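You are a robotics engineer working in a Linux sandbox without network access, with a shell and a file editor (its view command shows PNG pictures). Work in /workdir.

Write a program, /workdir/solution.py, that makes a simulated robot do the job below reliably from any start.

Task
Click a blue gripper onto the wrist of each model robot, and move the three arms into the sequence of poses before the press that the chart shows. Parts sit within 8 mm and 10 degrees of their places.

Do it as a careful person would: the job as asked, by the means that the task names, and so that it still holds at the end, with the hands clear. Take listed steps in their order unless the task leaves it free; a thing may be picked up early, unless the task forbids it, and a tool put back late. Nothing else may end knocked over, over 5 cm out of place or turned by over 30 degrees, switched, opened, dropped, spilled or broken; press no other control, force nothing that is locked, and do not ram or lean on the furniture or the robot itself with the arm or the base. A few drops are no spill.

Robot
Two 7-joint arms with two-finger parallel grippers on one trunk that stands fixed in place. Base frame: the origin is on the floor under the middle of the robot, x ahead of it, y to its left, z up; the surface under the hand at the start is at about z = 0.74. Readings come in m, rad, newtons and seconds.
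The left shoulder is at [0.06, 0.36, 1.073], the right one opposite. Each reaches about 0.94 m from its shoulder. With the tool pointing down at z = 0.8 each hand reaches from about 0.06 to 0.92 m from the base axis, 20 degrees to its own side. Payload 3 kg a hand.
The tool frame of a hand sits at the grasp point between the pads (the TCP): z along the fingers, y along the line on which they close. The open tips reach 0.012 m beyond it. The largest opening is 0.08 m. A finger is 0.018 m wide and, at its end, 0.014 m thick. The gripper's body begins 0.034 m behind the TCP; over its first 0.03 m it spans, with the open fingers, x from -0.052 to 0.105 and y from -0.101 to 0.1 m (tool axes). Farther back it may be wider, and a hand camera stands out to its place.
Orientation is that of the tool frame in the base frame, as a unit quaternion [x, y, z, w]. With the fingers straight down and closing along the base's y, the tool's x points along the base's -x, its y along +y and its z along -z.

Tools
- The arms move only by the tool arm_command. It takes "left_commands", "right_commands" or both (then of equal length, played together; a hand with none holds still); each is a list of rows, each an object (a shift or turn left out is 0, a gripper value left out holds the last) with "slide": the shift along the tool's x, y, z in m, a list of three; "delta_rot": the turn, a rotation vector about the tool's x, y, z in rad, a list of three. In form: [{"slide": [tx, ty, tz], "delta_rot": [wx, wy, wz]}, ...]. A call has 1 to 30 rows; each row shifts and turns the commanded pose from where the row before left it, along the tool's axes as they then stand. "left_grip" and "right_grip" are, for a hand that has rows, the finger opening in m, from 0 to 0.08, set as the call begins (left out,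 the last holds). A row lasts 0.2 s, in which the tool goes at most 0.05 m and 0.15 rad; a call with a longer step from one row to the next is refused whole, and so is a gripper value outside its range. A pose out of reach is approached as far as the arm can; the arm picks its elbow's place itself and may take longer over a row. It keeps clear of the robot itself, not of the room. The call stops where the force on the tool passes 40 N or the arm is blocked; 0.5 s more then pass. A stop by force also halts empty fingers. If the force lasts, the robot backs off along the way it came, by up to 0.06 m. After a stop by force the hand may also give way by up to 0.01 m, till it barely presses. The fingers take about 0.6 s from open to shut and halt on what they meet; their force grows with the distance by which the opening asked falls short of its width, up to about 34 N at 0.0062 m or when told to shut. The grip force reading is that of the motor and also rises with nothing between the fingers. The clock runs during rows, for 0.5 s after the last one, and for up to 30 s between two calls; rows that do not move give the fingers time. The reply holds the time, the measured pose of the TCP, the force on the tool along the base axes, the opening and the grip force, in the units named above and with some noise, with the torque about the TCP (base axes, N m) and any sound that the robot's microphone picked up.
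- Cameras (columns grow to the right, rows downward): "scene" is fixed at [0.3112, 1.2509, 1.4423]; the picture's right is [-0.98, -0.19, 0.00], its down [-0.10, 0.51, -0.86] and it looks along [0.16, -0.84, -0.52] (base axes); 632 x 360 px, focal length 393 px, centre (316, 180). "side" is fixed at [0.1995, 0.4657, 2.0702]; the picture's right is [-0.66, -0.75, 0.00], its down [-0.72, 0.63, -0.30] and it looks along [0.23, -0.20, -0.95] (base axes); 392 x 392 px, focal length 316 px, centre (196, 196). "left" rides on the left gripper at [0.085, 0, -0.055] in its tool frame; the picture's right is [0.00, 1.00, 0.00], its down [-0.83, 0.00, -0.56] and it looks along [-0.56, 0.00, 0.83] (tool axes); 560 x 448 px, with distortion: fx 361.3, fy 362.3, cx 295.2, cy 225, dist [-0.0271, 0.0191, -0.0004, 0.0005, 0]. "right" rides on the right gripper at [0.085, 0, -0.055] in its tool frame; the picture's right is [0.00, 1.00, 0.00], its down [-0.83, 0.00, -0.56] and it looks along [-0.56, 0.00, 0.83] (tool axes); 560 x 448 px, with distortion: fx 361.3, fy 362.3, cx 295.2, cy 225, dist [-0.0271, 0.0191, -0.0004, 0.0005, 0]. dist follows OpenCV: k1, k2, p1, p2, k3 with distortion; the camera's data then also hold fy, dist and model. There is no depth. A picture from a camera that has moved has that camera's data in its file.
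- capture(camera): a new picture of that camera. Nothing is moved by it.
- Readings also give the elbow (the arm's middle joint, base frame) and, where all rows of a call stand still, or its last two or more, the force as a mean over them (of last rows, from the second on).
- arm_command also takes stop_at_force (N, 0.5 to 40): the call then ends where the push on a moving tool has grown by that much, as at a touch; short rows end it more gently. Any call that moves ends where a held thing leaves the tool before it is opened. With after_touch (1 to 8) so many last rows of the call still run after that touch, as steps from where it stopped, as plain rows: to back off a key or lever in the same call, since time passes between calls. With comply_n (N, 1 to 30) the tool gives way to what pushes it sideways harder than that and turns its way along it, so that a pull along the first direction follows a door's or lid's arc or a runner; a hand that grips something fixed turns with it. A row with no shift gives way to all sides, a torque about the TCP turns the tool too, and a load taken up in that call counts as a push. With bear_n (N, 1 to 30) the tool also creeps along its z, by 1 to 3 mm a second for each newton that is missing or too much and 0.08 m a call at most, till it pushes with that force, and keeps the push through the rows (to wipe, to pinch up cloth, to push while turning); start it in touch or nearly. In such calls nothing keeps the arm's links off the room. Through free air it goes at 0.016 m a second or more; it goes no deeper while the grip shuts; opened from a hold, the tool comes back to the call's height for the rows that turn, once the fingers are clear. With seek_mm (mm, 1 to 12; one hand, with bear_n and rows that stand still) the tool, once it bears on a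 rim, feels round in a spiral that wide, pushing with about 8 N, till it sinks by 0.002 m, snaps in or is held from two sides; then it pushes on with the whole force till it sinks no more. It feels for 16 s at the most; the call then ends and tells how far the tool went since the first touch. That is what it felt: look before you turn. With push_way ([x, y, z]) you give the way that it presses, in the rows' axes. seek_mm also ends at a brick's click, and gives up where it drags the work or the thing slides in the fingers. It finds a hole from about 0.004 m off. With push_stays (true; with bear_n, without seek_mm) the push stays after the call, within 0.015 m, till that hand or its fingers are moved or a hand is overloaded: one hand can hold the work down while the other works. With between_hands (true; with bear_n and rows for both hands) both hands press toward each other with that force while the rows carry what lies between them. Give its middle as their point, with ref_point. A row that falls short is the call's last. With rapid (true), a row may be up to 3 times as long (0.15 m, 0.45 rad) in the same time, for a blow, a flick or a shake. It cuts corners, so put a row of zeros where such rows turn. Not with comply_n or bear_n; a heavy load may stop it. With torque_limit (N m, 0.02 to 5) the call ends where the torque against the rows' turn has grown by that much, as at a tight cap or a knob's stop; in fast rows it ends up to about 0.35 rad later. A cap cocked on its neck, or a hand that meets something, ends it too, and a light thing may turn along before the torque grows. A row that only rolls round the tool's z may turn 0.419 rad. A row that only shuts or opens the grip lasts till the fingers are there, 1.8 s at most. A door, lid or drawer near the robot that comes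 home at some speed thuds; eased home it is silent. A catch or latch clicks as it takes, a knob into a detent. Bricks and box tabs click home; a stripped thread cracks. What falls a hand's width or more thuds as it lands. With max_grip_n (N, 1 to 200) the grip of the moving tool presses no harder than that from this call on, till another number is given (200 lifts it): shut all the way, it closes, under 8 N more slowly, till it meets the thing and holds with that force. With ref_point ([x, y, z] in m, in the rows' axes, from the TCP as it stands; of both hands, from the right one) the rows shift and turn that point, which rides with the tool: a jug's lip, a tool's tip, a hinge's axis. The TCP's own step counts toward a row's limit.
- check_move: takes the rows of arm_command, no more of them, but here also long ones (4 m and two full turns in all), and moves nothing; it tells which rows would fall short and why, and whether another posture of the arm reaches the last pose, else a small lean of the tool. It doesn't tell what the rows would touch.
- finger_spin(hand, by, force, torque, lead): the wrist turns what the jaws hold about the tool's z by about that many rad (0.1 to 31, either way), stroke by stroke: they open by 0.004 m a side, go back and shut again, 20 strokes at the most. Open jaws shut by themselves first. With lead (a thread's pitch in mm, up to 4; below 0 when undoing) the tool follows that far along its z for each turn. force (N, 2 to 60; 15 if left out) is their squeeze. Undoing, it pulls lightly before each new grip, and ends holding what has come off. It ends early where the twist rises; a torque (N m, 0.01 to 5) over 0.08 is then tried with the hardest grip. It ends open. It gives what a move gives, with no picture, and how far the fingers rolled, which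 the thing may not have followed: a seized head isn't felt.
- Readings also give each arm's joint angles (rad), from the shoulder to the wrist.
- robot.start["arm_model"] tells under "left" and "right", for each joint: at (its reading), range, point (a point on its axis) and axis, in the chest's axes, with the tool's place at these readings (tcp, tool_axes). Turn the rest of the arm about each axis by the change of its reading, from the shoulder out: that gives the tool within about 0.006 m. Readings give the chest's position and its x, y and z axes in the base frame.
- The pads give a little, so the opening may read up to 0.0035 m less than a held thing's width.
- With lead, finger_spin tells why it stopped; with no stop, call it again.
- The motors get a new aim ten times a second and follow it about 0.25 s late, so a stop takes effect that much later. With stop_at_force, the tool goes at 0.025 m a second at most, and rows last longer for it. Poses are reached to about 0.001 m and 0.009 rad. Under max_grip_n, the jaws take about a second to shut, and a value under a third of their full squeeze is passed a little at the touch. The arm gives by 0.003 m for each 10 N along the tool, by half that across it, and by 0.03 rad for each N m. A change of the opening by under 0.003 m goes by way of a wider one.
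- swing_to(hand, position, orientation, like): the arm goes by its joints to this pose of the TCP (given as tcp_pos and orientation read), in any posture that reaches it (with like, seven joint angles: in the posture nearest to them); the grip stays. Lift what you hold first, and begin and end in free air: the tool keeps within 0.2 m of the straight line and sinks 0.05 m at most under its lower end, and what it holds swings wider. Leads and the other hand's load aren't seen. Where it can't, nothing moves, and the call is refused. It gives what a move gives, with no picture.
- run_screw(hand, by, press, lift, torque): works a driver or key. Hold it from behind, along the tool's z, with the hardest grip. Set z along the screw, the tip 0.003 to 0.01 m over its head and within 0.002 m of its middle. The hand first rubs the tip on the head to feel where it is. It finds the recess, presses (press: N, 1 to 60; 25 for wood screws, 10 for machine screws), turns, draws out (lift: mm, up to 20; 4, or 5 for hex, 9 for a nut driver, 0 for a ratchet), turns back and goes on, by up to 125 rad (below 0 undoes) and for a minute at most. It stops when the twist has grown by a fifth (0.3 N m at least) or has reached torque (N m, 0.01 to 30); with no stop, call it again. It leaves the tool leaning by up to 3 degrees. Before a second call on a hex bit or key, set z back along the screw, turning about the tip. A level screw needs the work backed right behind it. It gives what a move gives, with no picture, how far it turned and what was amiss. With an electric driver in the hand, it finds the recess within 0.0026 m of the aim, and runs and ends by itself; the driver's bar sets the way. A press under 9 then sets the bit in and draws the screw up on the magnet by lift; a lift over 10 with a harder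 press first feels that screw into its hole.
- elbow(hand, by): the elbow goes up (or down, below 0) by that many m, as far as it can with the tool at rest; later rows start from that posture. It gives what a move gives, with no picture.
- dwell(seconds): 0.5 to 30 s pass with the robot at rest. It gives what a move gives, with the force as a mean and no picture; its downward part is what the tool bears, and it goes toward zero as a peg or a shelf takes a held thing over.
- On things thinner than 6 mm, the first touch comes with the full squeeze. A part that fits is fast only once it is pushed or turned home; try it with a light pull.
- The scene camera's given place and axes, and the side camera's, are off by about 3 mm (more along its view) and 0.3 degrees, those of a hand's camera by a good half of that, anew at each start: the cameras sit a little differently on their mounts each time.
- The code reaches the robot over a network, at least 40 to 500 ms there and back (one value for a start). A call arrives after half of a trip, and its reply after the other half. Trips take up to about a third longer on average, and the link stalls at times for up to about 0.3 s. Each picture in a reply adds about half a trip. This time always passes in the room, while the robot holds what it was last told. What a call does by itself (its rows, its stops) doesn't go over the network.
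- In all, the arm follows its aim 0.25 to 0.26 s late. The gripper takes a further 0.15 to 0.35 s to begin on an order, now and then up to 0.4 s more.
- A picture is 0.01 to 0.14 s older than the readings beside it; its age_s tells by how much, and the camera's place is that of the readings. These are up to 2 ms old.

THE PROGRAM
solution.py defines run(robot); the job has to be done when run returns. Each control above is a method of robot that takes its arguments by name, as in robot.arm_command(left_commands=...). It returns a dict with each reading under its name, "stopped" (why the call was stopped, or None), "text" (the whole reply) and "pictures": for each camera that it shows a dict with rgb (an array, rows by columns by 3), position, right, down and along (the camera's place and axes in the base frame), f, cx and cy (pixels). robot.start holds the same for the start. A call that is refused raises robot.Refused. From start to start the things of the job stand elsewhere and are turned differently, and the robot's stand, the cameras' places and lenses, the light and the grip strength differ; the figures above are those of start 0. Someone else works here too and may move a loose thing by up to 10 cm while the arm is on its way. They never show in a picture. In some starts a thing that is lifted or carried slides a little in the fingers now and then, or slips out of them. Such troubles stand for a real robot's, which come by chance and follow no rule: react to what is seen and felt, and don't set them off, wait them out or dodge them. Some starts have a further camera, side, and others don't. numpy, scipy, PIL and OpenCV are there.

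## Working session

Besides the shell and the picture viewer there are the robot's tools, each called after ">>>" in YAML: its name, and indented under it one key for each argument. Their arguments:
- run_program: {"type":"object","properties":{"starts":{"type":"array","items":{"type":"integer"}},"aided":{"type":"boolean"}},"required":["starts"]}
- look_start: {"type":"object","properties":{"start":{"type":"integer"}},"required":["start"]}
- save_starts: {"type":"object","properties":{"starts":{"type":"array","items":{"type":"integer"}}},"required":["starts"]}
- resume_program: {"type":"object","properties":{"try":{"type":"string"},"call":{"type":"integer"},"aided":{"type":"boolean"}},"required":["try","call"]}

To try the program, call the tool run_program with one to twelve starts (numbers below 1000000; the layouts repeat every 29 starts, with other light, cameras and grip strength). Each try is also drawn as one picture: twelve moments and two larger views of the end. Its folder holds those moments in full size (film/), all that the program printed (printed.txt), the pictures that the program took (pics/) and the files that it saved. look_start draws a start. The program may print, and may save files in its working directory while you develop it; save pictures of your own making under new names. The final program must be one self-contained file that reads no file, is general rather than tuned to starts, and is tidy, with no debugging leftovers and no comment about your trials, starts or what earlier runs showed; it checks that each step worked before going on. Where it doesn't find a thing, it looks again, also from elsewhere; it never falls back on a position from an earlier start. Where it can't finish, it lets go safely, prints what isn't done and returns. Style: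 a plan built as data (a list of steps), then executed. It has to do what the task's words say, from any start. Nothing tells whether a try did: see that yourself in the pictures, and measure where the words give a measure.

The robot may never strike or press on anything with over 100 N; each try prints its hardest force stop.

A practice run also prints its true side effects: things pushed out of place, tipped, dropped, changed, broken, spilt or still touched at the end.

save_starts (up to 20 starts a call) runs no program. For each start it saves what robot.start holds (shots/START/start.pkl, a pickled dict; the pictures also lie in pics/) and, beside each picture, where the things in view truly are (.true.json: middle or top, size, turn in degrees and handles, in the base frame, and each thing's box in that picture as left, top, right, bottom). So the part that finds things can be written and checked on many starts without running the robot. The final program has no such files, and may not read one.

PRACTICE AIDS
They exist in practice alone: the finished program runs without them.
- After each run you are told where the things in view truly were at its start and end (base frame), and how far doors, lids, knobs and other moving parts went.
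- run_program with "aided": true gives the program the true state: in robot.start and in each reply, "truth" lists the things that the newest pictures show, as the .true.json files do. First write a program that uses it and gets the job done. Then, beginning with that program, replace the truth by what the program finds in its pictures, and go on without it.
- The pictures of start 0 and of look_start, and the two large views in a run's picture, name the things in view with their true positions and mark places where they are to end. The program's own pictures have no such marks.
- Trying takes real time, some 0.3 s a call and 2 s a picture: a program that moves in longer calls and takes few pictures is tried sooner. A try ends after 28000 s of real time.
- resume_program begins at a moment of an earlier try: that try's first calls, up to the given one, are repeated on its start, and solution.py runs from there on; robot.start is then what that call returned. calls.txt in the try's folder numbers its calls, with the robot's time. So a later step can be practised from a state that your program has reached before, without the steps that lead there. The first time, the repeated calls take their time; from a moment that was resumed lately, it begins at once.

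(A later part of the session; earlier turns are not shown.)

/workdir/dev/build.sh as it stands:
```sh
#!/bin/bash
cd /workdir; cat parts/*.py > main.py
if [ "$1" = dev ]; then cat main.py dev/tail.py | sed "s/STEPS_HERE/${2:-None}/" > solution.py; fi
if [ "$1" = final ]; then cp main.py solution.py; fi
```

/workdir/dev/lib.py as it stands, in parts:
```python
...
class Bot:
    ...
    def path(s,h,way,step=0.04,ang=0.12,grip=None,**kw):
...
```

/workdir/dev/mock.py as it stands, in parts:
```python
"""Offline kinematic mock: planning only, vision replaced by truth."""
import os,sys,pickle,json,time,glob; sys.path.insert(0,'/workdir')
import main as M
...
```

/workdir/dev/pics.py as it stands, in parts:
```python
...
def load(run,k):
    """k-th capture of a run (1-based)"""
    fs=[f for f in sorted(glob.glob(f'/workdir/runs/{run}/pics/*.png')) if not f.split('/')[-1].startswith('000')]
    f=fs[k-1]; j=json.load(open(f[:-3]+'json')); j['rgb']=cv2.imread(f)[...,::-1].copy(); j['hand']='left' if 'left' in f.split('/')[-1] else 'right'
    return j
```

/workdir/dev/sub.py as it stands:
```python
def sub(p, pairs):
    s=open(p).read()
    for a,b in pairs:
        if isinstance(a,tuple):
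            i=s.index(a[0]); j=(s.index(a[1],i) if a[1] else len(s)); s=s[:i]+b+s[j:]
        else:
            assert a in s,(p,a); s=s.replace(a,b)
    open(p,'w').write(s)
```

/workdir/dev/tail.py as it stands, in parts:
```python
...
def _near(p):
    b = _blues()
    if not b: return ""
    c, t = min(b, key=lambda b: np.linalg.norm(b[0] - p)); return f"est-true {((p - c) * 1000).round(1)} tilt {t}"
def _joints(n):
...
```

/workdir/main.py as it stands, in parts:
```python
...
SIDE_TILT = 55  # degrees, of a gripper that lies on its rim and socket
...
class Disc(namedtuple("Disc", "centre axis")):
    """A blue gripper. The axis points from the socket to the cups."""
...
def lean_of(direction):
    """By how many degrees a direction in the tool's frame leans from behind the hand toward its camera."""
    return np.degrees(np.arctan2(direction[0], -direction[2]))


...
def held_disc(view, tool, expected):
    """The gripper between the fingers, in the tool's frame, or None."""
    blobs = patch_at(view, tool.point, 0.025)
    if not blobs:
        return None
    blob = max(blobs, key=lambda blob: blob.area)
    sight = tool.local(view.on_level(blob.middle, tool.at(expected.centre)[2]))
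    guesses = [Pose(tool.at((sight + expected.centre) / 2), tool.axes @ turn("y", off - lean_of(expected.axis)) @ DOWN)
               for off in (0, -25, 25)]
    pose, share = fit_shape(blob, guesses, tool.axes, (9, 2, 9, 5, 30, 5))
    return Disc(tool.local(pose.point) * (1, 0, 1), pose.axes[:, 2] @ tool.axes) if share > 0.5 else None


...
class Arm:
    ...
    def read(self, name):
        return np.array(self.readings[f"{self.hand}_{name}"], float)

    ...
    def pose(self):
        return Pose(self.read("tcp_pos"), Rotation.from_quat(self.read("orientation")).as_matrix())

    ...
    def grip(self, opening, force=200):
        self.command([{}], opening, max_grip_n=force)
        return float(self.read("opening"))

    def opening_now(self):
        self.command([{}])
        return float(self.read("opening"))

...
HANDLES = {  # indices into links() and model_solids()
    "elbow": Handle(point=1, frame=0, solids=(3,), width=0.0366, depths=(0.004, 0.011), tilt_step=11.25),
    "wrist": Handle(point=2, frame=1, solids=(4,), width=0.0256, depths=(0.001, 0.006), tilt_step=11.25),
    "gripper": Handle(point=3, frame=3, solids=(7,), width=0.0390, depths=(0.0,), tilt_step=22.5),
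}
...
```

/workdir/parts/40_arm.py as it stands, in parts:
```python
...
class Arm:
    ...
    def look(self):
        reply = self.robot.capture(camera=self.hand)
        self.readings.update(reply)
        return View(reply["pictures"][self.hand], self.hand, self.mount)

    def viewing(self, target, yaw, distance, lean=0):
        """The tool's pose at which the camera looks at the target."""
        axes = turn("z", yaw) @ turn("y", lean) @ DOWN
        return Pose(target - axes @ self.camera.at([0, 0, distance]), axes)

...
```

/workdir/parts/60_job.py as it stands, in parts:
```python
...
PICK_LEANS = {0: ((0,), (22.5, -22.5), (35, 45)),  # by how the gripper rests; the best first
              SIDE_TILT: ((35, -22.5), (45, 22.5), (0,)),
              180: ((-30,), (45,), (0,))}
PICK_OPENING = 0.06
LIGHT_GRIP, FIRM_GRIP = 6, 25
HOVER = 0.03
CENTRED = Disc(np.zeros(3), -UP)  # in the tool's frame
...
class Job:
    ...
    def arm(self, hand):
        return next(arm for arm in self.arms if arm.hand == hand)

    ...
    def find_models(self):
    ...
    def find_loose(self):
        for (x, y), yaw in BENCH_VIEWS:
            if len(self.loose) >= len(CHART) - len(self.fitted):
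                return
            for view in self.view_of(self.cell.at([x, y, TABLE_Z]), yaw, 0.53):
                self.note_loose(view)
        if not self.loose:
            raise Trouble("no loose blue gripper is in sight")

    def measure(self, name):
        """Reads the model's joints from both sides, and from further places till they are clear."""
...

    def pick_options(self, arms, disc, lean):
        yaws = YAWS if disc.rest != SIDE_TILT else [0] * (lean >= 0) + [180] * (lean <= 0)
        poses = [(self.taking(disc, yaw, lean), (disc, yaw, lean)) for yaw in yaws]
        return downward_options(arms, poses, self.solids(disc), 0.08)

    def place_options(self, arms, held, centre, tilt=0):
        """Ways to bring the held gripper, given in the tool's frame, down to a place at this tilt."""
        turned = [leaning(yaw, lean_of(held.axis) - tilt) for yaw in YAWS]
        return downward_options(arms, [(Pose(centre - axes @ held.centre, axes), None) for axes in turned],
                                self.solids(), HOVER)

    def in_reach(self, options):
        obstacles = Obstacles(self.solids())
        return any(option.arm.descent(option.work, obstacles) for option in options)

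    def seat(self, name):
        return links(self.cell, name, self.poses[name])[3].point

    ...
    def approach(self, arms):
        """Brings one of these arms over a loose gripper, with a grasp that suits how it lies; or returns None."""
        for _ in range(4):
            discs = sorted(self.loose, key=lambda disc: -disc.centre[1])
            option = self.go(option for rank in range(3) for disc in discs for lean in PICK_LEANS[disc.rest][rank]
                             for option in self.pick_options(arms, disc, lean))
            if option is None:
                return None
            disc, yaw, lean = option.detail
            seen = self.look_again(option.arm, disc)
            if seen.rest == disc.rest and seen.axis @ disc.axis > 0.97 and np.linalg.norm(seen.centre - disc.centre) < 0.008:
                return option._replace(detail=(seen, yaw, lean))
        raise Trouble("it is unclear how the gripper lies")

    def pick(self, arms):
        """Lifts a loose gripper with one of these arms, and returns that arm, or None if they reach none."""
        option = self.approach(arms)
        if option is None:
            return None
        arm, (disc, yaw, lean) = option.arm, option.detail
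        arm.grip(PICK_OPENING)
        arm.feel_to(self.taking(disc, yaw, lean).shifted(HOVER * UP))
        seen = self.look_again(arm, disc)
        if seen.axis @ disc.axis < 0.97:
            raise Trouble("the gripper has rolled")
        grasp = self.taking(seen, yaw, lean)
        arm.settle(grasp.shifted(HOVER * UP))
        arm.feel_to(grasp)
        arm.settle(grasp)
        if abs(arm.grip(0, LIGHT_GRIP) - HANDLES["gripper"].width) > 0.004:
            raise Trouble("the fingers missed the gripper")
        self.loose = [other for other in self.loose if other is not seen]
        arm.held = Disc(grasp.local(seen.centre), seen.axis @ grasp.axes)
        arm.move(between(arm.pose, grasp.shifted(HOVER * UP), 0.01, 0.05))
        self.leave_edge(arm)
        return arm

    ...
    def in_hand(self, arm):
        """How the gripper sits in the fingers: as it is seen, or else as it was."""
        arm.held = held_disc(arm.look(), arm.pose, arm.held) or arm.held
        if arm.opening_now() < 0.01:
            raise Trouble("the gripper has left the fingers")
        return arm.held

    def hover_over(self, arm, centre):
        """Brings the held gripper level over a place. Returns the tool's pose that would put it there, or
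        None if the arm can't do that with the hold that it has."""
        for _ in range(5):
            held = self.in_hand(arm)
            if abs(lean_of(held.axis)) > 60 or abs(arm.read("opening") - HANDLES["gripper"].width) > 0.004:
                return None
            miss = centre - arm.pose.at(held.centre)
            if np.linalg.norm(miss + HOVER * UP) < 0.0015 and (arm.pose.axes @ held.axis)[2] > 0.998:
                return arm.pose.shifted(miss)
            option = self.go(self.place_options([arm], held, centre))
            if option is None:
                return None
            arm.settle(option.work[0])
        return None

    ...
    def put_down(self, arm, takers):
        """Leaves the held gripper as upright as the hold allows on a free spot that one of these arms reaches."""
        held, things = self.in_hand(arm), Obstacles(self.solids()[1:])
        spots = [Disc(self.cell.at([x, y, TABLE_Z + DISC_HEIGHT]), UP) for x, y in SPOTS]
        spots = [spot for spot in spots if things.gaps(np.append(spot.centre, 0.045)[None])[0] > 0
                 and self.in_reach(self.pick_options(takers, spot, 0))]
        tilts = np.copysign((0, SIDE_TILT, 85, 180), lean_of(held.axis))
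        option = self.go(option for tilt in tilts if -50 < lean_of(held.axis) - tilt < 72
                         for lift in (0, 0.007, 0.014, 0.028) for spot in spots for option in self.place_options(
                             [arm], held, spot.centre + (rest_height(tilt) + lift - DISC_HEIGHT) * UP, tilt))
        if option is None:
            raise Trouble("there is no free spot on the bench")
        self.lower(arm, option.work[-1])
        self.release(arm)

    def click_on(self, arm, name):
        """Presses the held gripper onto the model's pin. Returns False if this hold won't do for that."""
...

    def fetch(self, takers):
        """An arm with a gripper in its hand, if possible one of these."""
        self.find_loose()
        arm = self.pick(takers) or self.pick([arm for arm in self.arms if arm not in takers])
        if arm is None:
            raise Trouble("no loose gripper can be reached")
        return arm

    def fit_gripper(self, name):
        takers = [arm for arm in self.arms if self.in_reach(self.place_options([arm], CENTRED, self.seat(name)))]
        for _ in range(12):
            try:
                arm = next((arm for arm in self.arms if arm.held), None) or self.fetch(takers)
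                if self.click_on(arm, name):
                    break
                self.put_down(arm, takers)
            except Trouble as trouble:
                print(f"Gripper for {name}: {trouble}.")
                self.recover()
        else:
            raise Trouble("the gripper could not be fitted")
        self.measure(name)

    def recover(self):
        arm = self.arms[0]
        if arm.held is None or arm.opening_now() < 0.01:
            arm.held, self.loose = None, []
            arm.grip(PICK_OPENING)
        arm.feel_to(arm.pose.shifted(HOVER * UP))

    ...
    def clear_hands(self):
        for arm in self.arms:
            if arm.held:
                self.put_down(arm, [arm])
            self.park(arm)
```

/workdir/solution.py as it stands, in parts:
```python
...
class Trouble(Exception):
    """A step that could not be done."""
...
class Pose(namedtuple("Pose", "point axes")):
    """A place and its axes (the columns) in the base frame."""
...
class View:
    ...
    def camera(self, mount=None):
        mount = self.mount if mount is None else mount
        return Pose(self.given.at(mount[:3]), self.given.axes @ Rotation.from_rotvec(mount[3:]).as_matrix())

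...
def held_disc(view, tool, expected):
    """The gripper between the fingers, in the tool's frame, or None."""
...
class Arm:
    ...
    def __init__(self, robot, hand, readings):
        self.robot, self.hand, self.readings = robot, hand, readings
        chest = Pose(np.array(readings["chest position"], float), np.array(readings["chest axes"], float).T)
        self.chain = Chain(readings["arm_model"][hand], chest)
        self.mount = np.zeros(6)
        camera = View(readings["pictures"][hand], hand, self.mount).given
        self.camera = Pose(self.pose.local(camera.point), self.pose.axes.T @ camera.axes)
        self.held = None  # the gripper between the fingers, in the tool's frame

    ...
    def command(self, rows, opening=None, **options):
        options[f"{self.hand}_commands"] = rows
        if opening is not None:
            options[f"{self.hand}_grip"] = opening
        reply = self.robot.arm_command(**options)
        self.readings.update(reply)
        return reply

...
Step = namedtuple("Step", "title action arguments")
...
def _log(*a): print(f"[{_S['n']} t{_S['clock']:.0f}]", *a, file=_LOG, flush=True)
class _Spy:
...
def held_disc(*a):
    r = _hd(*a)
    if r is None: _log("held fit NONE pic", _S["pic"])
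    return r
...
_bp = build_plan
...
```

```bash
cd /workdir; python3 - <<'E'
import sys; sys.path.insert(0,'dev')
from sub import sub
sub('parts/60_job.py',[(('SPOTS = ','PICK_OPENING = '),'''SPOTS = list(itertools.product((0.04, -0.02, -0.08, -0.14), (-0.42, -0.36, -0.33, -0.26, -0.2)))  # to put one down
YAWS = range(-165, 181, 15)
PICKS = {  # the tool's yaws and lean by how the gripper rests, in ranks. The last only get it out of a tight place.
    0: ([(YAWS, 0)], [(YAWS, 22.5), (YAWS, -22.5)], [(YAWS, 35), (YAWS, 45)], []),
    SIDE_TILT: ([([0], 35), ([180], -22.5), ([0], 45)], [([0, 180], 0), ([0, 180], 22.5), ([0], -22.5)],
                [(YAWS, 0)], [(YAWS, 22.5), (YAWS, -22.5)]),
    180: ([(YAWS, -30)], [(YAWS, 45)], [(YAWS, 0)], [(YAWS, 22.5), (YAWS, -22.5)]),
}
'''),
('''    def pick_options(self, arms, disc, lean):
        yaws = YAWS if disc.rest != SIDE_TILT else [0] * (lean >= 0) + [180] * (lean <= 0)
''','''    def pick_options(self, arms, disc, yaws, lean):
'''),
('''for rank in range(3) for disc in discs for lean in PICK_LEANS[disc.rest][rank]
                             for option in self.pick_options(arms, disc, lean))''','''for rank in range(4) for disc in discs for yaws, lean in PICKS[disc.rest][rank]
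                             for option in self.pick_options(arms, disc, yaws, lean))'''),
("self.pick_options(takers, spot, 0)","self.pick_options(takers, spot, YAWS, 0)"),
('''        if abs(arm.grip(0, LIGHT_GRIP) - HANDLES["gripper"].width) > 0.004:''','''        if arm.grip(0, LIGHT_GRIP) < EMPTY:'''),
("arm.opening_now() < 0.01:","arm.opening_now() < EMPTY:"),
("PICK_OPENING = 0.06\n","PICK_OPENING = 0.06\nEMPTY = 0.01  # fingers that shut further hold nothing\n"),
('''            if abs(lean_of(held.axis)) > 60 or abs(arm.read("opening") - HANDLES["gripper"].width) > 0.004:
''','''            by_rim = abs(held.axis[1]) < 0.1 and abs(arm.read("opening") - HANDLES["gripper"].width) < 0.003
            if not by_rim or abs(lean_of(held.axis)) > 60:
'''),
("(arm.pose.axes @ held.axis)[2] > 0.998:","abs(lean_of(arm.pose.axes[2]) - lean_of(held.axis)) < 3:"),
("return Disc(tool.local","return Disc(tool.local") if False else ("YAWS = ","YAWS = ")])
sub('dev/mock.py',[("import os,sys","import os,sys,builtins; _p=print; builtins.print=lambda *a,**k: None if str(a[0]).startswith('Gripper for') else _p(*a,**k)\nimport os,sys")])
E
dev/build.sh dev 4; export OMP_NUM_THREADS=1 STEPS=4; (REST=55 timeout 560 python3 dev/mock.py 1 8 19 20 23 > v/m55.txt 2>&1 &) ; REST=180 timeout 560 python3 dev/mock.py 8 28 > v/m180.txt 2>&1; sleep 45; cat v/m55.txt v/m180.txt | sed 's/views8//; s/rows[0-9]* calls[0-9]*//' | cut -c1-250
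```

```text
1 B[0.45, 0.465] ok  Al^1.11 lrest0 t22 Bl^1.11 lrest55 t-20 down52@3 lrest55 t-20 Cl^1.02  sw12 cpu10 room0.12
8 B[0.55, 0.215] ok  Al^1.02 Bl^1.02 lrest180 t157 down179@-3 lrest180 t150 down85@12 rrest55 t-20 Cr^1.02  sw9 cpu305 room0.21
28 B[0.45, 0.115] ok  lrest180 t150 down85@12 Al^1.02 Br^1.02 rrest55 t-51 down58@-2 rrest55 t-20 Cr^1.02  sw13 cpu11 room0.13
```

>>> run_program:
  starts: [0,1,11,1004]
  aided: true

```text
start 0: the program ran to its end; ended at 242 s after 156 calls; force stops 0; side effects: none; picture: runs/019_start0/film.png
truly, at the start (base frame, m): blue model gripper middle [0.298, -0.175, 0.753], turned 158.0 degrees; blue model gripper middle [0.435, -0.143, 0.753], turned 18.0 degrees; blue model gripper middle [0.602, -0.107, 0.753], turned 20.0 degrees; middle model robot wrist middle [0.47, 0.215, 0.932], turned to -90.0 degrees (shut -90.0, open 90.0); right model robot wrist middle [0.47, 0.015, 0.932], turned to -90.0 degrees (shut -90.0, open 90.0); middle model robot forearm middle [0.395, 0.215, 0.923], turned to 135.0 degrees (shut 45.0, open 135.0); right model robot forearm middle [0.395, 0.015, 0.923], turned to 135.0 degrees (shut 45.0, open 135.0); middle model robot upper arm middle [0.421, 0.215, 0.867], turned to -45.0 degrees (shut -45.0, open 45.0); left model robot wrist middle [0.47, 0.415, 0.932], turned to -90.0 degrees (shut -90.0, open 90.0); brown sample box lid flap middle [0.44, -0.393, 0.741], turned to 0.0 degrees (shut 90.0, open 0.0); right model robot upper arm middle [0.421, 0.015, 0.867], turned to -45.0 degrees (shut -45.0, open 45.0); left model robot forearm middle [0.395, 0.415, 0.923], turned to 135.0 degrees (shut 45.0, open 135.0); brown sample box lid middle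 [0.44, -0.492, 0.741], turned to 0.0 degrees (shut 90.0, open 0.0); brown sample box right lid wing middle [0.534, -0.489, 0.741], turned to 0.0 degrees (shut 90.0, open 0.0); middle model robot turret middle [0.447, 0.215, 0.8], turned to -0.0 degrees (shut -90.0, open 90.0); brown sample box left lid wing middle [0.346, -0.489, 0.741], turned to 0.0 degrees (shut 90.0, open 0.0)
truly, at the end (base frame, m): blue model gripper middle [0.471, 0.015, 0.961], turned 159.0 degrees; blue model gripper middle [0.47, 0.215, 0.961], turned 49.0 degrees; blue model gripper middle [0.471, 0.415, 0.961], turned 20.0 degrees; left model robot forearm middle [0.396, 0.415, 0.923], turned to 135.0 degrees (shut 45.0, open 135.0); left model robot wrist middle [0.471, 0.415, 0.932], turned to -89.8 degrees (shut -90.0, open 90.0); left model robot upper arm middle [0.422, 0.415, 0.867], turned to -44.6 degrees (shut -45.0, open 45.0); brown sample box left lid wing middle [0.346, -0.489, 0.741], turned to 0.0 degrees (shut 90.0, open 0.0); left model robot turret middle [0.447, 0.415, 0.8], turned to 0.3 degrees (shut -90.0, open 90.0); brown sample box lid middle [0.44, -0.492, 0.741], turned to 0.0 degrees (shut 90.0, open 0.0); brown sample box left back ear middle [0.336, -0.597, 0.741], turned to 0.0 degrees (shut 90.0, open 0.0)
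truly, parts that move: middle model robot wrist turns from -90 (shut) to 90 (open) degrees: -90 at the start, -90 to -89.2 on the way, -89.8 at the end; right model robot wrist turns from -90 (shut) to 90 (open) degrees: -90 at the start, -90 to -89.7 on the way, -89.8 at the end; middle model robot forearm turns from 45 (shut) to 135 (open) degrees: 135 at the start, 135 to 135 on the way, 135 at the end; right model robot forearm turns from 45 (shut) to 135 (open) degrees: 135 at the start, 135 to 135 on the way, 135 at the end; middle model robot upper arm turns from -45 (shut) to 45 (open) degrees: -45 at the start, -45 to -44.9 on the way, -44.9 at the end; left model robot wrist turns from -90 (shut) to 90 (open) degrees: -90 at the start, -90 to -89.8 on the way, -89.8 at the end; brown sample box lid flap turns from 90 (shut) to 0 (open) degrees: 0 at the start, 0 to 0 on the way, 0 at the end; right model robot upper arm turns from -45 (shut) to 45 (open) degrees: -45 at the start, -45 to -44.6 on the way, -44.6 at the end
All three models carry a blue gripper and stand as the chart shows.

start 1: the program ran to its end; ended at 290 s after 170 calls; force stops 0; side effects: none; picture: runs/019_start1/film.png
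truly, at the start (base frame, m): blue model gripper middle [0.58, 0.25, 0.753], turned -40.0 degrees; blue model gripper middle [0.334, 0.161, 0.753], turned -166.0 degrees; blue model gripper middle [0.576, 0.065, 0.753], turned -7.0 degrees; middle model robot forearm middle [0.395, 0.465, 0.923], turned to 135.0 degrees (shut 45.0, open 135.0); middle model robot wrist middle [0.47, 0.465, 0.932], turned to -90.0 degrees (shut -90.0, open 90.0); right model robot forearm middle [0.395, 0.265, 0.923], turned to 135.0 degrees (shut 45.0, open 135.0); right model robot wrist middle [0.47, 0.265, 0.932], turned to -90.0 degrees (shut -90.0, open 90.0); middle model robot upper arm middle [0.421, 0.465, 0.867], turned to -45.0 degrees (shut -45.0, open 45.0); left model robot forearm middle [0.395, 0.665, 0.923], turned to 135.0 degrees (shut 45.0, open 135.0); right model robot upper arm middle [0.421, 0.265, 0.867], turned to -45.0 degrees (shut -45.0, open 45.0); left model robot wrist middle [0.47, 0.665, 0.932], turned to -90.0 degrees (shut -90.0, open 90.0); middle model robot turret middle [0.447, 0.465, 0.8], turned to -0.0 degrees (shut -90.0, open 90.0); left model robot upper arm middle [0.421, 0.665, 0.867], turned to -45.0 degrees (shut -45.0, open 45.0); right model robot turret middle [0.447, 0.265, 0.8], turned to -0.0 degrees (shut -90.0, open 90.0)
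truly, at the end (base frame, m): blue model gripper middle [0.47, 0.265, 0.961], turned -39.0 degrees; blue model gripper middle [0.47, 0.665, 0.961], turned -166.0 degrees; blue model gripper middle [0.47, 0.465, 0.961], turned -9.0 degrees; left model robot forearm middle [0.395, 0.665, 0.923], turned to 135.0 degrees (shut 45.0, open 135.0); left model robot wrist middle [0.47, 0.665, 0.932], turned to -89.7 degrees (shut -90.0, open 90.0); middle model robot forearm middle [0.395, 0.465, 0.923], turned to 135.0 degrees (shut 45.0, open 135.0); middle model robot wrist middle [0.47, 0.465, 0.932], turned to -90.0 degrees (shut -90.0, open 90.0); left model robot upper arm middle [0.421, 0.665, 0.867], turned to -44.9 degrees (shut -45.0, open 45.0); middle model robot upper arm middle [0.421, 0.465, 0.867], turned to -45.0 degrees (shut -45.0, open 45.0); left model robot turret middle [0.447, 0.665, 0.8], turned to -0.2 degrees (shut -90.0, open 90.0); middle model robot turret middle [0.447, 0.465, 0.8], turned to -0.1 degrees (shut -90.0, open 90.0); right model robot forearm middle [0.395, 0.265, 0.923], turned to 135.0 degrees (shut 45.0, open 135.0); brown sample box left side middle [0.336, -0.457, 0.741], turned to -0.0 degrees (shut 90.0, open 0.0); brown sample box left front ear middle [0.336, -0.567, 0.741], turned to -0.0 degrees (shut 90.0, open 0.0); right model robot wrist middle [0.47, 0.265, 0.932], turned to -90.0 degrees (shut -90.0, open 90.0); brown sample box middle [0.44, -0.457, 0.741], turned 0.0 degrees
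truly, parts that move: middle model robot forearm turns from 45 (shut) to 135 (open) degrees: 135 at the start, 135 to 135 on the way, 135 at the end; middle model robot wrist turns from -90 (shut) to 90 (open) degrees: -90 at the start, -90 to -89.9 on the way, -90 at the end; right model robot forearm turns from 45 (shut) to 135 (open) degrees: 135 at the start, 134.9 to 135 on the way, 135 at the end; right model robot wrist turns from -90 (shut) to 90 (open) degrees: -90 at the start, -90 to -90 on the way, -90 at the end; middle model robot upper arm turns from -45 (shut) to 45 (open) degrees: -45 at the start, -45 to -45 on the way, -45 at the end; left model robot forearm turns from 45 (shut) to 135 (open) degrees: 135 at the start, 135 to 135 on the way, 135 at the end; right model robot upper arm turns from -45 (shut) to 45 (open) degrees: -45 at the start, -45 to -45 on the way, -45 at the end; left model robot wrist turns from -90 (shut) to 90 (open) degrees: -90 at the start, -90 to -89.7 on the way, -89.7 at the end
Gripper for B: the gripper is no longer where it was seen.
All three models carry a blue gripper and stand as the chart shows.

start 11: the program ran to its end; ended at 1224 s after 732 calls; force stops 0; side effects: tm gripper a on the floor; picture: runs/019_start11/film.png
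truly, at the start (base frame, m): blue model gripper middle [0.763, -0.083, 0.753], turned -115.0 degrees; blue model gripper middle [0.482, -0.182, 0.753], turned 22.0 degrees; blue model gripper middle [0.756, -0.177, 0.753], turned -36.0 degrees; middle model robot wrist middle [0.62, 0.215, 0.932], turned to -90.0 degrees (shut -90.0, open 90.0); middle model robot forearm middle [0.545, 0.215, 0.923], turned to 135.0 degrees (shut 45.0, open 135.0); middle model robot upper arm middle [0.571, 0.215, 0.867], turned to -45.0 degrees (shut -45.0, open 45.0); right model robot wrist middle [0.62, 0.015, 0.932], turned to -90.0 degrees (shut -90.0, open 90.0); right model robot forearm middle [0.545, 0.015, 0.923], turned to 135.0 degrees (shut 45.0, open 135.0); left model robot wrist middle [0.62, 0.415, 0.932], turned to -90.0 degrees (shut -90.0, open 90.0); left model robot forearm middle [0.545, 0.415, 0.923], turned to 135.0 degrees (shut 45.0, open 135.0); right model robot upper arm middle [0.571, 0.015, 0.867], turned to -45.0 degrees (shut -45.0, open 45.0); middle model robot turret middle [0.597, 0.215, 0.8], turned to -0.0 degrees (shut -90.0, open 90.0); left model robot upper arm middle [0.571, 0.415, 0.867], turned to -45.0 degrees (shut -45.0, open 45.0); right model robot turret middle [0.597, 0.015, 0.8], turned to -0.0 degrees (shut -90.0, open 90.0); left model robot turret middle [0.597, 0.415, 0.8], turned to -0.0 degrees (shut -90.0, open 90.0)
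truly, at the end (base frame, m): blue model gripper middle [0.494, 0.738, 0.016], turned -168.0 degrees; blue model gripper middle [0.62, 0.415, 0.961], turned 16.0 degrees; blue model gripper middle [0.62, 0.215, 0.961], turned -140.0 degrees; left model robot forearm middle [0.545, 0.415, 0.923], turned to 135.0 degrees (shut 45.0, open 135.0); left model robot wrist middle [0.62, 0.415, 0.932], turned to -90.0 degrees (shut -90.0, open 90.0); left model robot upper arm middle [0.571, 0.415, 0.867], turned to -44.9 degrees (shut -45.0, open 45.0)
truly, parts that move: middle model robot wrist turns from -90 (shut) to 90 (open) degrees: -90 at the start, -90 to -90 on the way, -90 at the end; middle model robot forearm turns from 45 (shut) to 135 (open) degrees: 135 at the start, 135 to 135 on the way, 135 at the end; middle model robot upper arm turns from -45 (shut) to 45 (open) degrees: -45 at the start, -45 to -45 on the way, -45 at the end; right model robot wrist turns from -90 (shut) to 90 (open) degrees: -90 at the start, -90 to -90 on the way, -90 at the end; right model robot forearm turns from 45 (shut) to 135 (open) degrees: 135 at the start, 135 to 135 on the way, 135 at the end; left model robot wrist turns from -90 (shut) to 90 (open) degrees: -90 at the start, -90 to -88.8 on the way, -90 at the end; left model robot forearm turns from 45 (shut) to 135 (open) degrees: 135 at the start, 135 to 135 on the way, 135 at the end; right model robot upper arm turns from -45 (shut) to 45 (open) degrees: -45 at the start, -45 to -45 on the way, -45 at the end
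Gripper for B: the left hand did not arrive (stopped in row 12 (left hand): the held thing left the tool; the commanded pose is now the measured one).
Gripper for B: the left hand did not arrive (stopped in row 10 (left hand): the held thing left the tool; the commanded pose is now the measured one).
Gripper for C: no loose blue gripper is in sight.
Gripper for C: no loose blue gripper is in sight.
Gripper for C: no loose blue gripper is in sight.
Gripper for C: no loose blue gripper is in sight.
Gripper for C: no loose blue gripper is in sight.
Gripper for C: no loose blue gripper is in sight.
Gripper for C: no loose blue gripper is in sight.
Gripper for C: no loose blue gripper is in sight.
Gripper for C: no loose blue gripper is in sight.
Gripper for C: no loose blue gripper is in sight.
Gripper for C: no loose blue gripper is in sight.
Gripper for C: no loose blue gripper is in sight.
Stopped: the gripper could not be fitted. Not done: click a blue gripper onto model C.

start 1004: the program ran to its end; ended at 291 s after 157 calls; force stops 0; side effects: none; picture: runs/019_start1004/film.png
truly, at the start (base frame, m): blue model gripper middle [0.616, -0.206, 0.753], turned -85.0 degrees; blue model gripper middle [0.513, -0.356, 0.753], turned -90.0 degrees; blue model gripper middle [0.478, -0.284, 0.753], turned -26.0 degrees; middle model robot wrist middle [0.52, 0.115, 0.932], turned to -90.0 degrees (shut -90.0, open 90.0); right model robot wrist middle [0.52, -0.085, 0.932], turned to -90.0 degrees (shut -90.0, open 90.0); middle model robot forearm middle [0.445, 0.115, 0.923], turned to 135.0 degrees (shut 45.0, open 135.0); right model robot forearm middle [0.445, -0.085, 0.923], turned to 135.0 degrees (shut 45.0, open 135.0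); middle model robot upper arm middle [0.471, 0.115, 0.867], turned to -45.0 degrees (shut -45.0, open 45.0); left model robot wrist middle [0.52, 0.315, 0.932], turned to -90.0 degrees (shut -90.0, open 90.0); right model robot upper arm middle [0.471, -0.085, 0.867], turned to -45.0 degrees (shut -45.0, open 45.0); left model robot forearm middle [0.445, 0.315, 0.923], turned to 135.0 degrees (shut 45.0, open 135.0); middle model robot turret middle [0.497, 0.115, 0.8], turned to -0.0 degrees (shut -90.0, open 90.0); left model robot upper arm middle [0.471, 0.315, 0.867], turned to -45.0 degrees (shut -45.0, open 45.0); right model robot turret middle [0.497, -0.085, 0.8], turned to -0.0 degrees (shut -90.0, open 90.0)
truly, at the end (base frame, m): blue model gripper middle [0.52, 0.115, 0.961], turned -82.0 degrees; blue model gripper middle [0.52, -0.085, 0.961], turned -90.0 degrees; blue model gripper middle [0.521, 0.315, 0.961], turned -25.0 degrees; left model robot forearm middle [0.445, 0.315, 0.923], turned to 135.0 degrees (shut 45.0, open 135.0)
truly, parts that move: middle model robot wrist turns from -90 (shut) to 90 (open) degrees: -90 at the start, -90 to -89.3 on the way, -89.9 at the end; right model robot wrist turns from -90 (shut) to 90 (open) degrees: -90 at the start, -90 to -88.7 on the way, -90 at the end; middle model robot forearm turns from 45 (shut) to 135 (open) degrees: 135 at the start, 135 to 135 on the way, 135 at the end; right model robot forearm turns from 45 (shut) to 135 (open) degrees: 135 at the start, 135 to 135 on the way, 135 at the end; middle model robot upper arm turns from -45 (shut) to 45 (open) degrees: -45 at the start, -45 to -45 on the way, -45 at the end; left model robot wrist turns from -90 (shut) to 90 (open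) degrees: -90 at the start, -90 to -89.5 on the way, -89.6 at the end; right model robot upper arm turns from -45 (shut) to 45 (open) degrees: -45 at the start, -45 to -45 on the way, -45 at the end; left model robot forearm turns from 45 (shut) to 135 (open) degrees: 135 at the start, 135 to 135 on the way, 135 at the end
All three models carry a blue gripper and stand as the chart shows.
```

```bash
cd /workdir; cat v/m55.txt | sed 's/views8//; s/rows[0-9]* calls[0-9]*//' | cut -c1-200; grep -v "see pic\|swing\|measure" runs/019_start11/log.txt | cut -c1-250 | sed -n 8,36p; for r in 0 1 1004; do grep -h "SEEK\|snap\|changed by" runs/019_start$r/log.txt | cut -c1-330; done; grep -h "in hand" runs/019_start{0,1,1004}/log.txt | cut -d' ' -f6- | tr '\n' ';' | sed 's/est-true//g; s/  */ /g' | cut -c1-1500
```

```text
1 B[0.45, 0.465] ok  Al^1.11 lrest0 t22 Bl^1.11 lrest55 t-20 down52@3 lrest55 t-20 Cl^1.02  sw12 cpu10 room0.12
[74 t117] picked None
[90 t153]    right 1 rows [ 0.7617 -0.082   0.7559] F [ 0.3 -0.2 -0.1] o 0.0392  
[91 t155] picked right
[93 t157] in hand pic 17 right [ 0.9  0.  -0.4] tilt -0.5 est-true [-2.1  0.4 -0. ] tilt 0
[93 t157] CANNOT click B right
[95 t158] in hand pic 18 right [ 0.9  0.  -0.5] tilt -0.5 est-true [-2.1  0.4  0.1] tilt 0
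[101 t168]    right 10 rows [ 0.6399 -0.1455  0.7559] F [-0.4 -0.9  0.1] o 0.0392 stopped in row 9 (right hand): the force on the tool changed by as much as was asked; the commanded pose now l 
[103 t172] put down right lean -1
[121 t208]    left 1 rows [ 0.6406 -0.145   0.7574] F [-0.2 -0.1  0. ] o 0.0394  
[122 t210] picked left
[124 t211] in hand pic 22 left [-0.4  0.   1.4] tilt 0.5 est-true [ 0.5  0.  -0.1] tilt 1
[126 t214]    SLIP ori [0.0, 1.0, 0.0, 0.008] [([0.481, 0.48, 0.039], 123), ([0.62, 0.415, 0.961], 0), ([0.756, -0.177, 0.753], 0)]
[162 t274] picked None
[178 t304]    right 1 rows [ 0.7538 -0.1764  0.7558] F [-0.5 -0.8  0.1] o 0.0392  
[179 t306] picked right
[181 t307] in hand pic 34 right [-1.3  0.   0.6] tilt -0.4 est-true [-0.6 -0.1 -0.2] tilt 0
[181 t307] CANNOT click B right
[183 t309] in hand pic 35 right [-1.7  0.   0.3] tilt -0.4 est-true [-0.3 -0.1 -0.9] tilt 0
[191 t323] put down right lean -0
[236 t399]    left 1 rows [ 0.6416 -0.1436  0.7563] F [ 0.8 -0.8  0.5] o 0.0393  
[237 t401] picked left
[239 t402] in hand pic 46 left [-1.  0.  0.] tilt 0.3 est-true [-0.1  0.6 -0.5] tilt 1
[241 t406]    SLIP ori [0.708, 0.707, 0.001, 0.002] [([0.494, 0.738, 0.016], 55), ([0.62, 0.415, 0.961], 0), ([0.591, -0.16, 0.756], 55)]
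[292 t493]    left 1 rows [ 0.5891 -0.1585  0.7577] F [ 0.4 -0.2 -0.3] o 0.0391  
[293 t494] picked left
[295 t496] in hand pic 58 left [-0.5  0.   0.4] tilt 34.6 est-true [ 0.8 -0.4  0.2] tilt 56
[303 t510] in hand pic 59 left [ 0.9  0.  -0.1] tilt 33.9 est-true [-0.2 -0.1  1. ] tilt 2
[306 t515]    left 10 rows [0.6199 0.2147 0.9641] F [ 0.1  1.5 -0.5] o 0.0389 stopped in row 10 (left hand): the force on the tool changed by as much as was asked; the commanded pose now l ['heard: snap']
[308 t519] clicked B left
[60 t89]    left 10 rows [0.4702 0.4175 0.9733] F [-0.3  0.1 -0.1] o 0.0395 stopped in row 4 (left hand): the force on the tool changed by as much as was asked; the commanded pose now li 
[62 t93] SEEK stopped in row 3 (left hand): it sank and bears again, or is held from two sides; the commanded pose is now the measured one ["left joints allow a turn about the tool's z of: [5.76, -0.698]", 'the left tool went since the first touch: [0.0009, -0.0005, -0.001]', 'heard: snap', 'stopped in row 3 (left hand): it sank
[62 t93]    left 3 rows [0.4717 0.4157 0.9642] F [-0.5  0.7  0.1] o 0.039 stopped in row 3 (left hand): it sank and bears again, or is held from two sides; the commanded pose is now th ['the left tool went since the first touch: [0.0009, -0.0005, -0.001]', 'heard: snap']
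[104 t156]    left 11 rows [0.4708 0.215  0.9651] F [-0.9  1.5  0.2] o 0.0395 stopped in row 11 (left hand): the force on the tool changed by as much as was asked; the commanded pose now l ['heard: snap']
[142 t215]    left 10 rows [0.4711 0.0151 0.9642] F [-0.2  1.1  0.1] o 0.039 stopped in row 10 (left hand): the force on the tool changed by as much as was asked; the commanded pose now l ['heard: snap']
[65 t108]    left 10 rows [0.4704 0.6649 0.965 ] F [0.4 0.4 0.4] o 0.0397 stopped in row 10 (left hand): the force on the tool changed by as much as was asked; the commanded pose now l ['heard: snap']
[118 t203]    left 10 rows [0.4693 0.4651 0.9644] F [-0.5  0.1 -0.7] o 0.0391 stopped in row 10 (left hand): the force on the tool changed by as much as was asked; the commanded pose now l ['heard: snap']
[156 t265]    left 11 rows [0.4699 0.2648 0.9652] F [3.5 0.4 0.5] o 0.0395 stopped in row 10 (left hand): the force on the tool changed by as much as was asked; the commanded pose now l ['heard: snap']
[60 t113]    left 10 rows [0.5207 0.3143 0.964 ] F [ 0.  -0.4  0.4] o 0.0394 stopped in row 10 (left hand): the force on the tool changed by as much as was asked; the commanded pose now l ['heard: snap']
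[106 t194]    right 10 rows [0.5182 0.1149 0.9649] F [-0.6  2.1  1.9] o 0.0394  ['heard: snap']
[145 t264]    right 10 rows [ 0.5193 -0.0853  0.9641] F [-0.2  0.8  0.4] o 0.0396 stopped in row 10 (right hand): the force on the tool changed by as much as was asked; the commanded pose now  ['heard: snap']
11 left [ 2.6 0. -1.1] tilt -1.2 [-0.4 -1.4 1. ] tilt 0;12 left [ 1.5 0. -0.6] tilt -0.6 [ 0.2 -1. 0.2] tilt 1;17 left [ 1.3 -0. 0.5] tilt 0.2 [-0.3 1.8 0.1] tilt 0;18 left [1.1 0. 0.7] tilt 0.3 [-0.7 0.7 0.2] tilt 1;23 left [ 0.3 -0. -0.1] tilt 0.0 [ 0.6 0.4 -0.3] tilt 1;24 left [ 0.7 -0. -0.1] tilt -0.2 [ 0.1 0.8 -0.1] tilt 0;11 left [0.7 0. 0.4] tilt -0.1 [ 0.2 0.5 -0.1] tilt 0;12 left [0.6 0. 0.2] tilt -0.2 [-0.2 1.1 -0.2] tilt 0;19 left [-0.5 0. 0. ] tilt -0.3 [ 0.3 0.4 -0.5] tilt 0;20 left [ 0.1 -0. -0.3] tilt -0.6 [-0.6 -0.1 0.1] tilt 0;25 left [0.9 0. 0.7] tilt 22.5 [-0.2 0.4 0.5] tilt 0;26 left [0.5 0. 0.9] tilt 23.1 [-0.7 0.3 0.6] tilt 1;11 left [ 1.3 -0. -0.6] tilt -0.4 [-1.4 -1.6 0.1] tilt 1;12 left [ 0.7 -0. 0.1] tilt -0.5 [-0.7 -1.4 0.1] tilt 0;17 right [0.2 0. 0.7] tilt -0.7 [-2. -0.3 -0.8] tilt 0;18 right [-1.4 0. 2.2] tilt -0.2 [-0.4 0.4 -1.9] tilt 1;19 right [-1.5 0. 2. ] tilt -0.2 [-1.4 -0.2 -1.3] tilt 0;24 right [0.6 0. 0.2] tilt -0.0 [-3.1 -0.1 -0.7] tilt 0;25 right [-1.3 0. 1.2] tilt 0.5 [-1.1 0. -1.1] tilt 1;26 right [-1.2 0. 1.3] tilt 0.6 [-1. 0.6 -1.7] tilt 1;
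```

```bash
cd /workdir; python3 - <<'E'
import sys; sys.path.insert(0,'dev')
from sub import sub
sub('parts/60_job.py',[(('    def fetch','    def recover'),'''    def fetch(self, takers):
        """An arm with a gripper in its hand, if possible one of these, or None if no gripper can be had."""
        for _ in range(3):
            self.find_loose()
            arm = self.pick(takers) or self.pick([arm for arm in self.arms if arm not in takers])
            if arm:
                return arm
            self.loose = []
        return None

    def fit_gripper(self, name):
        takers = [arm for arm in self.arms if self.in_reach(self.place_options([arm], CENTRED, self.seat(name)))]
        for _ in range(12):
            try:
                arm = next((arm for arm in self.arms if arm.held), None) or self.fetch(takers)
                if arm is None or self.click_on(arm, name):
                    break
                self.put_down(arm, takers)
            except Trouble as trouble:
                print(f"Gripper for {name}: {trouble}.")
                self.recover()
        if name not in self.fitted:
            raise Trouble(f"no loose gripper could be found, taken and clicked onto model {name}")
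        self.measure(name)

'''),('''        if not self.loose:
            raise Trouble("no loose blue gripper is in sight")
''','')])
E
cat > dev/resume_tail.py <<'E'

import pickle as _pk
def run(robot):
    spy=_Spy(robot); st=_pk.load(open("/workdir/shots/18/start.pkl","rb")); now=dict(robot.start); spy.start=dict(st,truth=[1])
    job=Job(spy); job.arms[0].readings.update(job.arms[1].command([{}],0.06)); job.find_models(); job.fitted={"A"}
    for n in "BC": job.fit_gripper(n)
    job.clear_hands()
E
dev/build.sh dev 4; python3 - <<'E'
import pickle,base64,zlib,numpy as np
st=pickle.load(open('/workdir/shots/18/start.pkl','rb'))
st['pictures']={h:dict(st['pictures'][h],rgb=np.zeros((32,32,3),np.uint8)) for h in ('left','right')}
s=open('/workdir/dev/resume_tail.py').read().replace('_pk.load(open("/workdir/shots/18/start.pkl","rb"))','_pk.loads(%r)'%pickle.dumps(st))
open('/workdir/dev/resume_tail.py','w').write(s)
E
cat dev/resume_tail.py >> solution.py; (STEPS=4 REST=55 OMP_NUM_THREADS=1 timeout 900 python3 -m cProfile -s cumtime dev/mock.py 8 > v/prof.txt 2>&1 &)
```

```text
(no output)
```

>>> resume_program:
  try: "016_start1004"
  call: 152
  aided: true

```text
start 1004: the program ran to its end; ended at 494 s after 119 calls; force stops 0; side effects: none; picture: runs/020_start1004/film.png
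truly, at the start (base frame, m): blue model gripper middle [0.616, -0.206, 0.753], turned -85.0 degrees; blue model gripper middle [0.513, -0.356, 0.753], turned -90.0 degrees; blue model gripper middle [0.478, -0.284, 0.753], turned -26.0 degrees; middle model robot wrist middle [0.52, 0.115, 0.932], turned to -90.0 degrees (shut -90.0, open 90.0); right model robot wrist middle [0.52, -0.085, 0.932], turned to -90.0 degrees (shut -90.0, open 90.0); middle model robot forearm middle [0.445, 0.115, 0.923], turned to 135.0 degrees (shut 45.0, open 135.0); right model robot forearm middle [0.445, -0.085, 0.923], turned to 135.0 degrees (shut 45.0, open 135.0); middle model robot upper arm middle [0.471, 0.115, 0.867], turned to -45.0 degrees (shut -45.0, open 45.0); left model robot wrist middle [0.52, 0.315, 0.932], turned to -90.0 degrees (shut -90.0, open 90.0); right model robot upper arm middle [0.471, -0.085, 0.867], turned to -45.0 degrees (shut -45.0, open 45.0); left model robot forearm middle [0.445, 0.315, 0.923], turned to 135.0 degrees (shut 45.0, open 135.0); middle model robot turret middle [0.497, 0.115, 0.8], turned to -0.0 degrees (shut -90.0, open 90.0); left model robot upper arm middle [0.471, 0.315, 0.867], turned to -45.0 degrees (shut -45.0, open 45.0); right model robot turret middle [0.497, -0.085, 0.8], turned to -0.0 degrees (shut -90.0, open 90.0)
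truly, at the end (base frame, m): blue model gripper middle [0.52, 0.115, 0.961], turned -85.0 degrees; blue model gripper middle [0.52, -0.085, 0.961], turned -89.0 degrees; blue model gripper middle [0.521, 0.315, 0.961], turned -15.0 degrees; left model robot forearm middle [0.446, 0.315, 0.923], turned to 135.0 degrees (shut 45.0, open 135.0)
truly, parts that move: middle model robot wrist turns from -90 (shut) to 90 (open) degrees: -90 at the start, -90 to -89.6 on the way, -89.6 at the end; right model robot wrist turns from -90 (shut) to 90 (open) degrees: -90 at the start, -90 to -89.8 on the way, -89.8 at the end; middle model robot forearm turns from 45 (shut) to 135 (open) degrees: 135 at the start, 135 to 135 on the way, 135 at the end; right model robot forearm turns from 45 (shut) to 135 (open) degrees: 135 at the start, 135 to 135 on the way, 135 at the end; middle model robot upper arm turns from -45 (shut) to 45 (open) degrees: -45 at the start, -45 to -45 on the way, -45 at the end; left model robot wrist turns from -90 (shut) to 90 (open) degrees: -90 at the start, -90 to -90 on the way, -90 at the end; right model robot upper arm turns from -45 (shut) to 45 (open) degrees: -45 at the start, -45 to -44.9 on the way, -44.9 at the end; left model robot forearm turns from 45 (shut) to 135 (open) degrees: 135 at the start, 135 to 135 on the way, 135 at the end
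```

```bash
cd /workdir; grep -v "swing\|measure" runs/020_start1004/log.txt | cut -c1-170; head -28 v/prof.txt | cut -c1-150
```

```text
[33 t327] cell [0.5001 0.1144 0.    ] yaw -0.06 loose [array([ 0.6175, -0.2106,  0.7565]), array([ 0.5162, -0.3548,  0.7565])] [('left', array([-1.2, -0.4, -0.3, -0.7,  1
[38 t345] see pic 9 tilt 1 head 0 est-true [-0.5  0.4 -0.1] tilt 0
[41 t351] see pic 10 tilt 0 head 0 est-true [-1.   0.3 -0.2] tilt 0
[45 t361]    right 1 rows [ 0.6157 -0.2087  0.7561] F [ 0.6  0.4 -0.1] o 0.0392  
[46 t363] picked right
[48 t365] in hand pic 11 right [ 1.4  0.  -0.2] tilt -0.4 est-true [-2.6  0.   0.3] tilt 0
[53 t375] in hand pic 12 right [-1.   0.   0.7] tilt 0.1 est-true [-0.1 -0.3 -1.2] tilt 0
[57 t379] in hand pic 13 right [-1.   0.   1.4] tilt 0.1 est-true [-0.1 -0.4 -1.8] tilt 0
[61 t386]    right 10 rows [0.5186 0.1148 0.9642] F [0.4 2.9 1.3] o 0.0392  ['heard: snap']
[63 t390] clicked B right
[78 t418] see pic 16 tilt 1 head 0 est-true [-1.  -0.1 -0.1] tilt 0
[81 t425] see pic 17 tilt 0 head 0 est-true [-1.8  0.1 -0.2] tilt 0
[88 t439]    right 1 rows [ 0.5138 -0.3546  0.7559] F [-0.7  1.3  0.4] o 0.0392  
[89 t440] picked right
[91 t443] in hand pic 18 right [ 0.6  0.  -0.5] tilt -0.8 est-true [-2.5  0.2 -0.5] tilt 1
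[98 t454] in hand pic 19 right [-1.3  0.   0.6] tilt 0.0 est-true [-0.6 -0.2 -1.2] tilt 0
[103 t460] in hand pic 20 right [-1.5  0.   0.8] tilt -0.0 est-true [-0.7  0.1 -1.3] tilt 0
[107 t467]    right 10 rows [ 0.5184 -0.085   0.9638] F [0.5 1.8 1.1] o 0.0392  ['heard: snap']
[109 t471] clicked C right
Traceback (most recent call last):
  File "dev/mock.py", line 91, in <module>
    for r in p.imap(sim,N): print(r,flush=True)
             ~~~~~~^^^^^^^
_pickle.PicklingError: Can't pickle <function sim at 0x7f0c82d253a0>: attribute lookup sim on __main__ failed

During handling of the above exception, another exception occurred:

Traceback (most recent call last):
```

```bash
cd /workdir; python3 - <<'E'
import sys; sys.path.insert(0,'dev')
from sub import sub
sub('parts/60_job.py',[('''        arm.held = held_disc(arm.look(), arm.pose, arm.held) or arm.held
        if arm.opening_now() < EMPTY:
            raise Trouble("the gripper has left the fingers")
''','''        if arm.opening_now() < EMPTY:
            raise Trouble("the gripper has left the fingers")
        view = arm.look()
        arm.held = held_disc(view, arm.pose_in(view), arm.held) or arm.held
'''),("np.copysign((0, SIDE_TILT, 85, 180), lean_of(held.axis))","np.copysign(RELEASE_TILTS, lean_of(held.axis))"),
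("PICK_OPENING = 0.06\n","RELEASE_TILTS = (0, SIDE_TILT, 85, 180)  # let go at 85 degrees, a gripper rolls onto its side\nPICK_OPENING = 0.06\n")])
sub('parts/40_arm.py',[('''    def viewing(''','''    def pose_in(self, view):
        """Where the tool was when it took this view."""
        axes = view.given.axes @ self.camera.axes.T
        return Pose(view.given.point - axes @ self.camera.point, axes)

    def viewing(''')])
sub('dev/mock.py',[("for r in p.imap(sim,N)","for r in (p.imap if len(N)>1 else map)(sim,N)")])
E
cat > dev/flip_tail.py <<'E'

def _overturn(job):
    global RELEASE_TILTS
    keep=dict(PICKS), RELEASE_TILTS
    job.find_loose(); rest=job.loose
    PICKS[0]=([(YAWS,-30)],[],[],[]); RELEASE_TILTS=(85,)
    arm=job.pick([job.arm("right")]); job.put_down(arm,[arm]); job.find_loose()
    PICKS[0]=([],[],[],[]); PICKS[55]=([([0],-22.5)],[([0],0)],[([180],45)],[]); RELEASE_TILTS=(145,122)
    arm=job.pick(list(job.arms)); job.put_down(arm,[arm])
    PICKS.update(keep[0]); RELEASE_TILTS=keep[1]; _log("OVERTURNED")
def build_plan():
    p=_bp(); return p[:1]+[Step("overturn",_overturn,())]+p[1:4]
E
dev/build.sh dev 4; cat dev/flip_tail.py >> solution.py; (STEPS=4 REST=55 OMP_NUM_THREADS=1 timeout 900 python3 -m cProfile -s cumtime dev/mock.py 8 > v/prof.txt 2>&1 &)
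```

```text
(no output)
```

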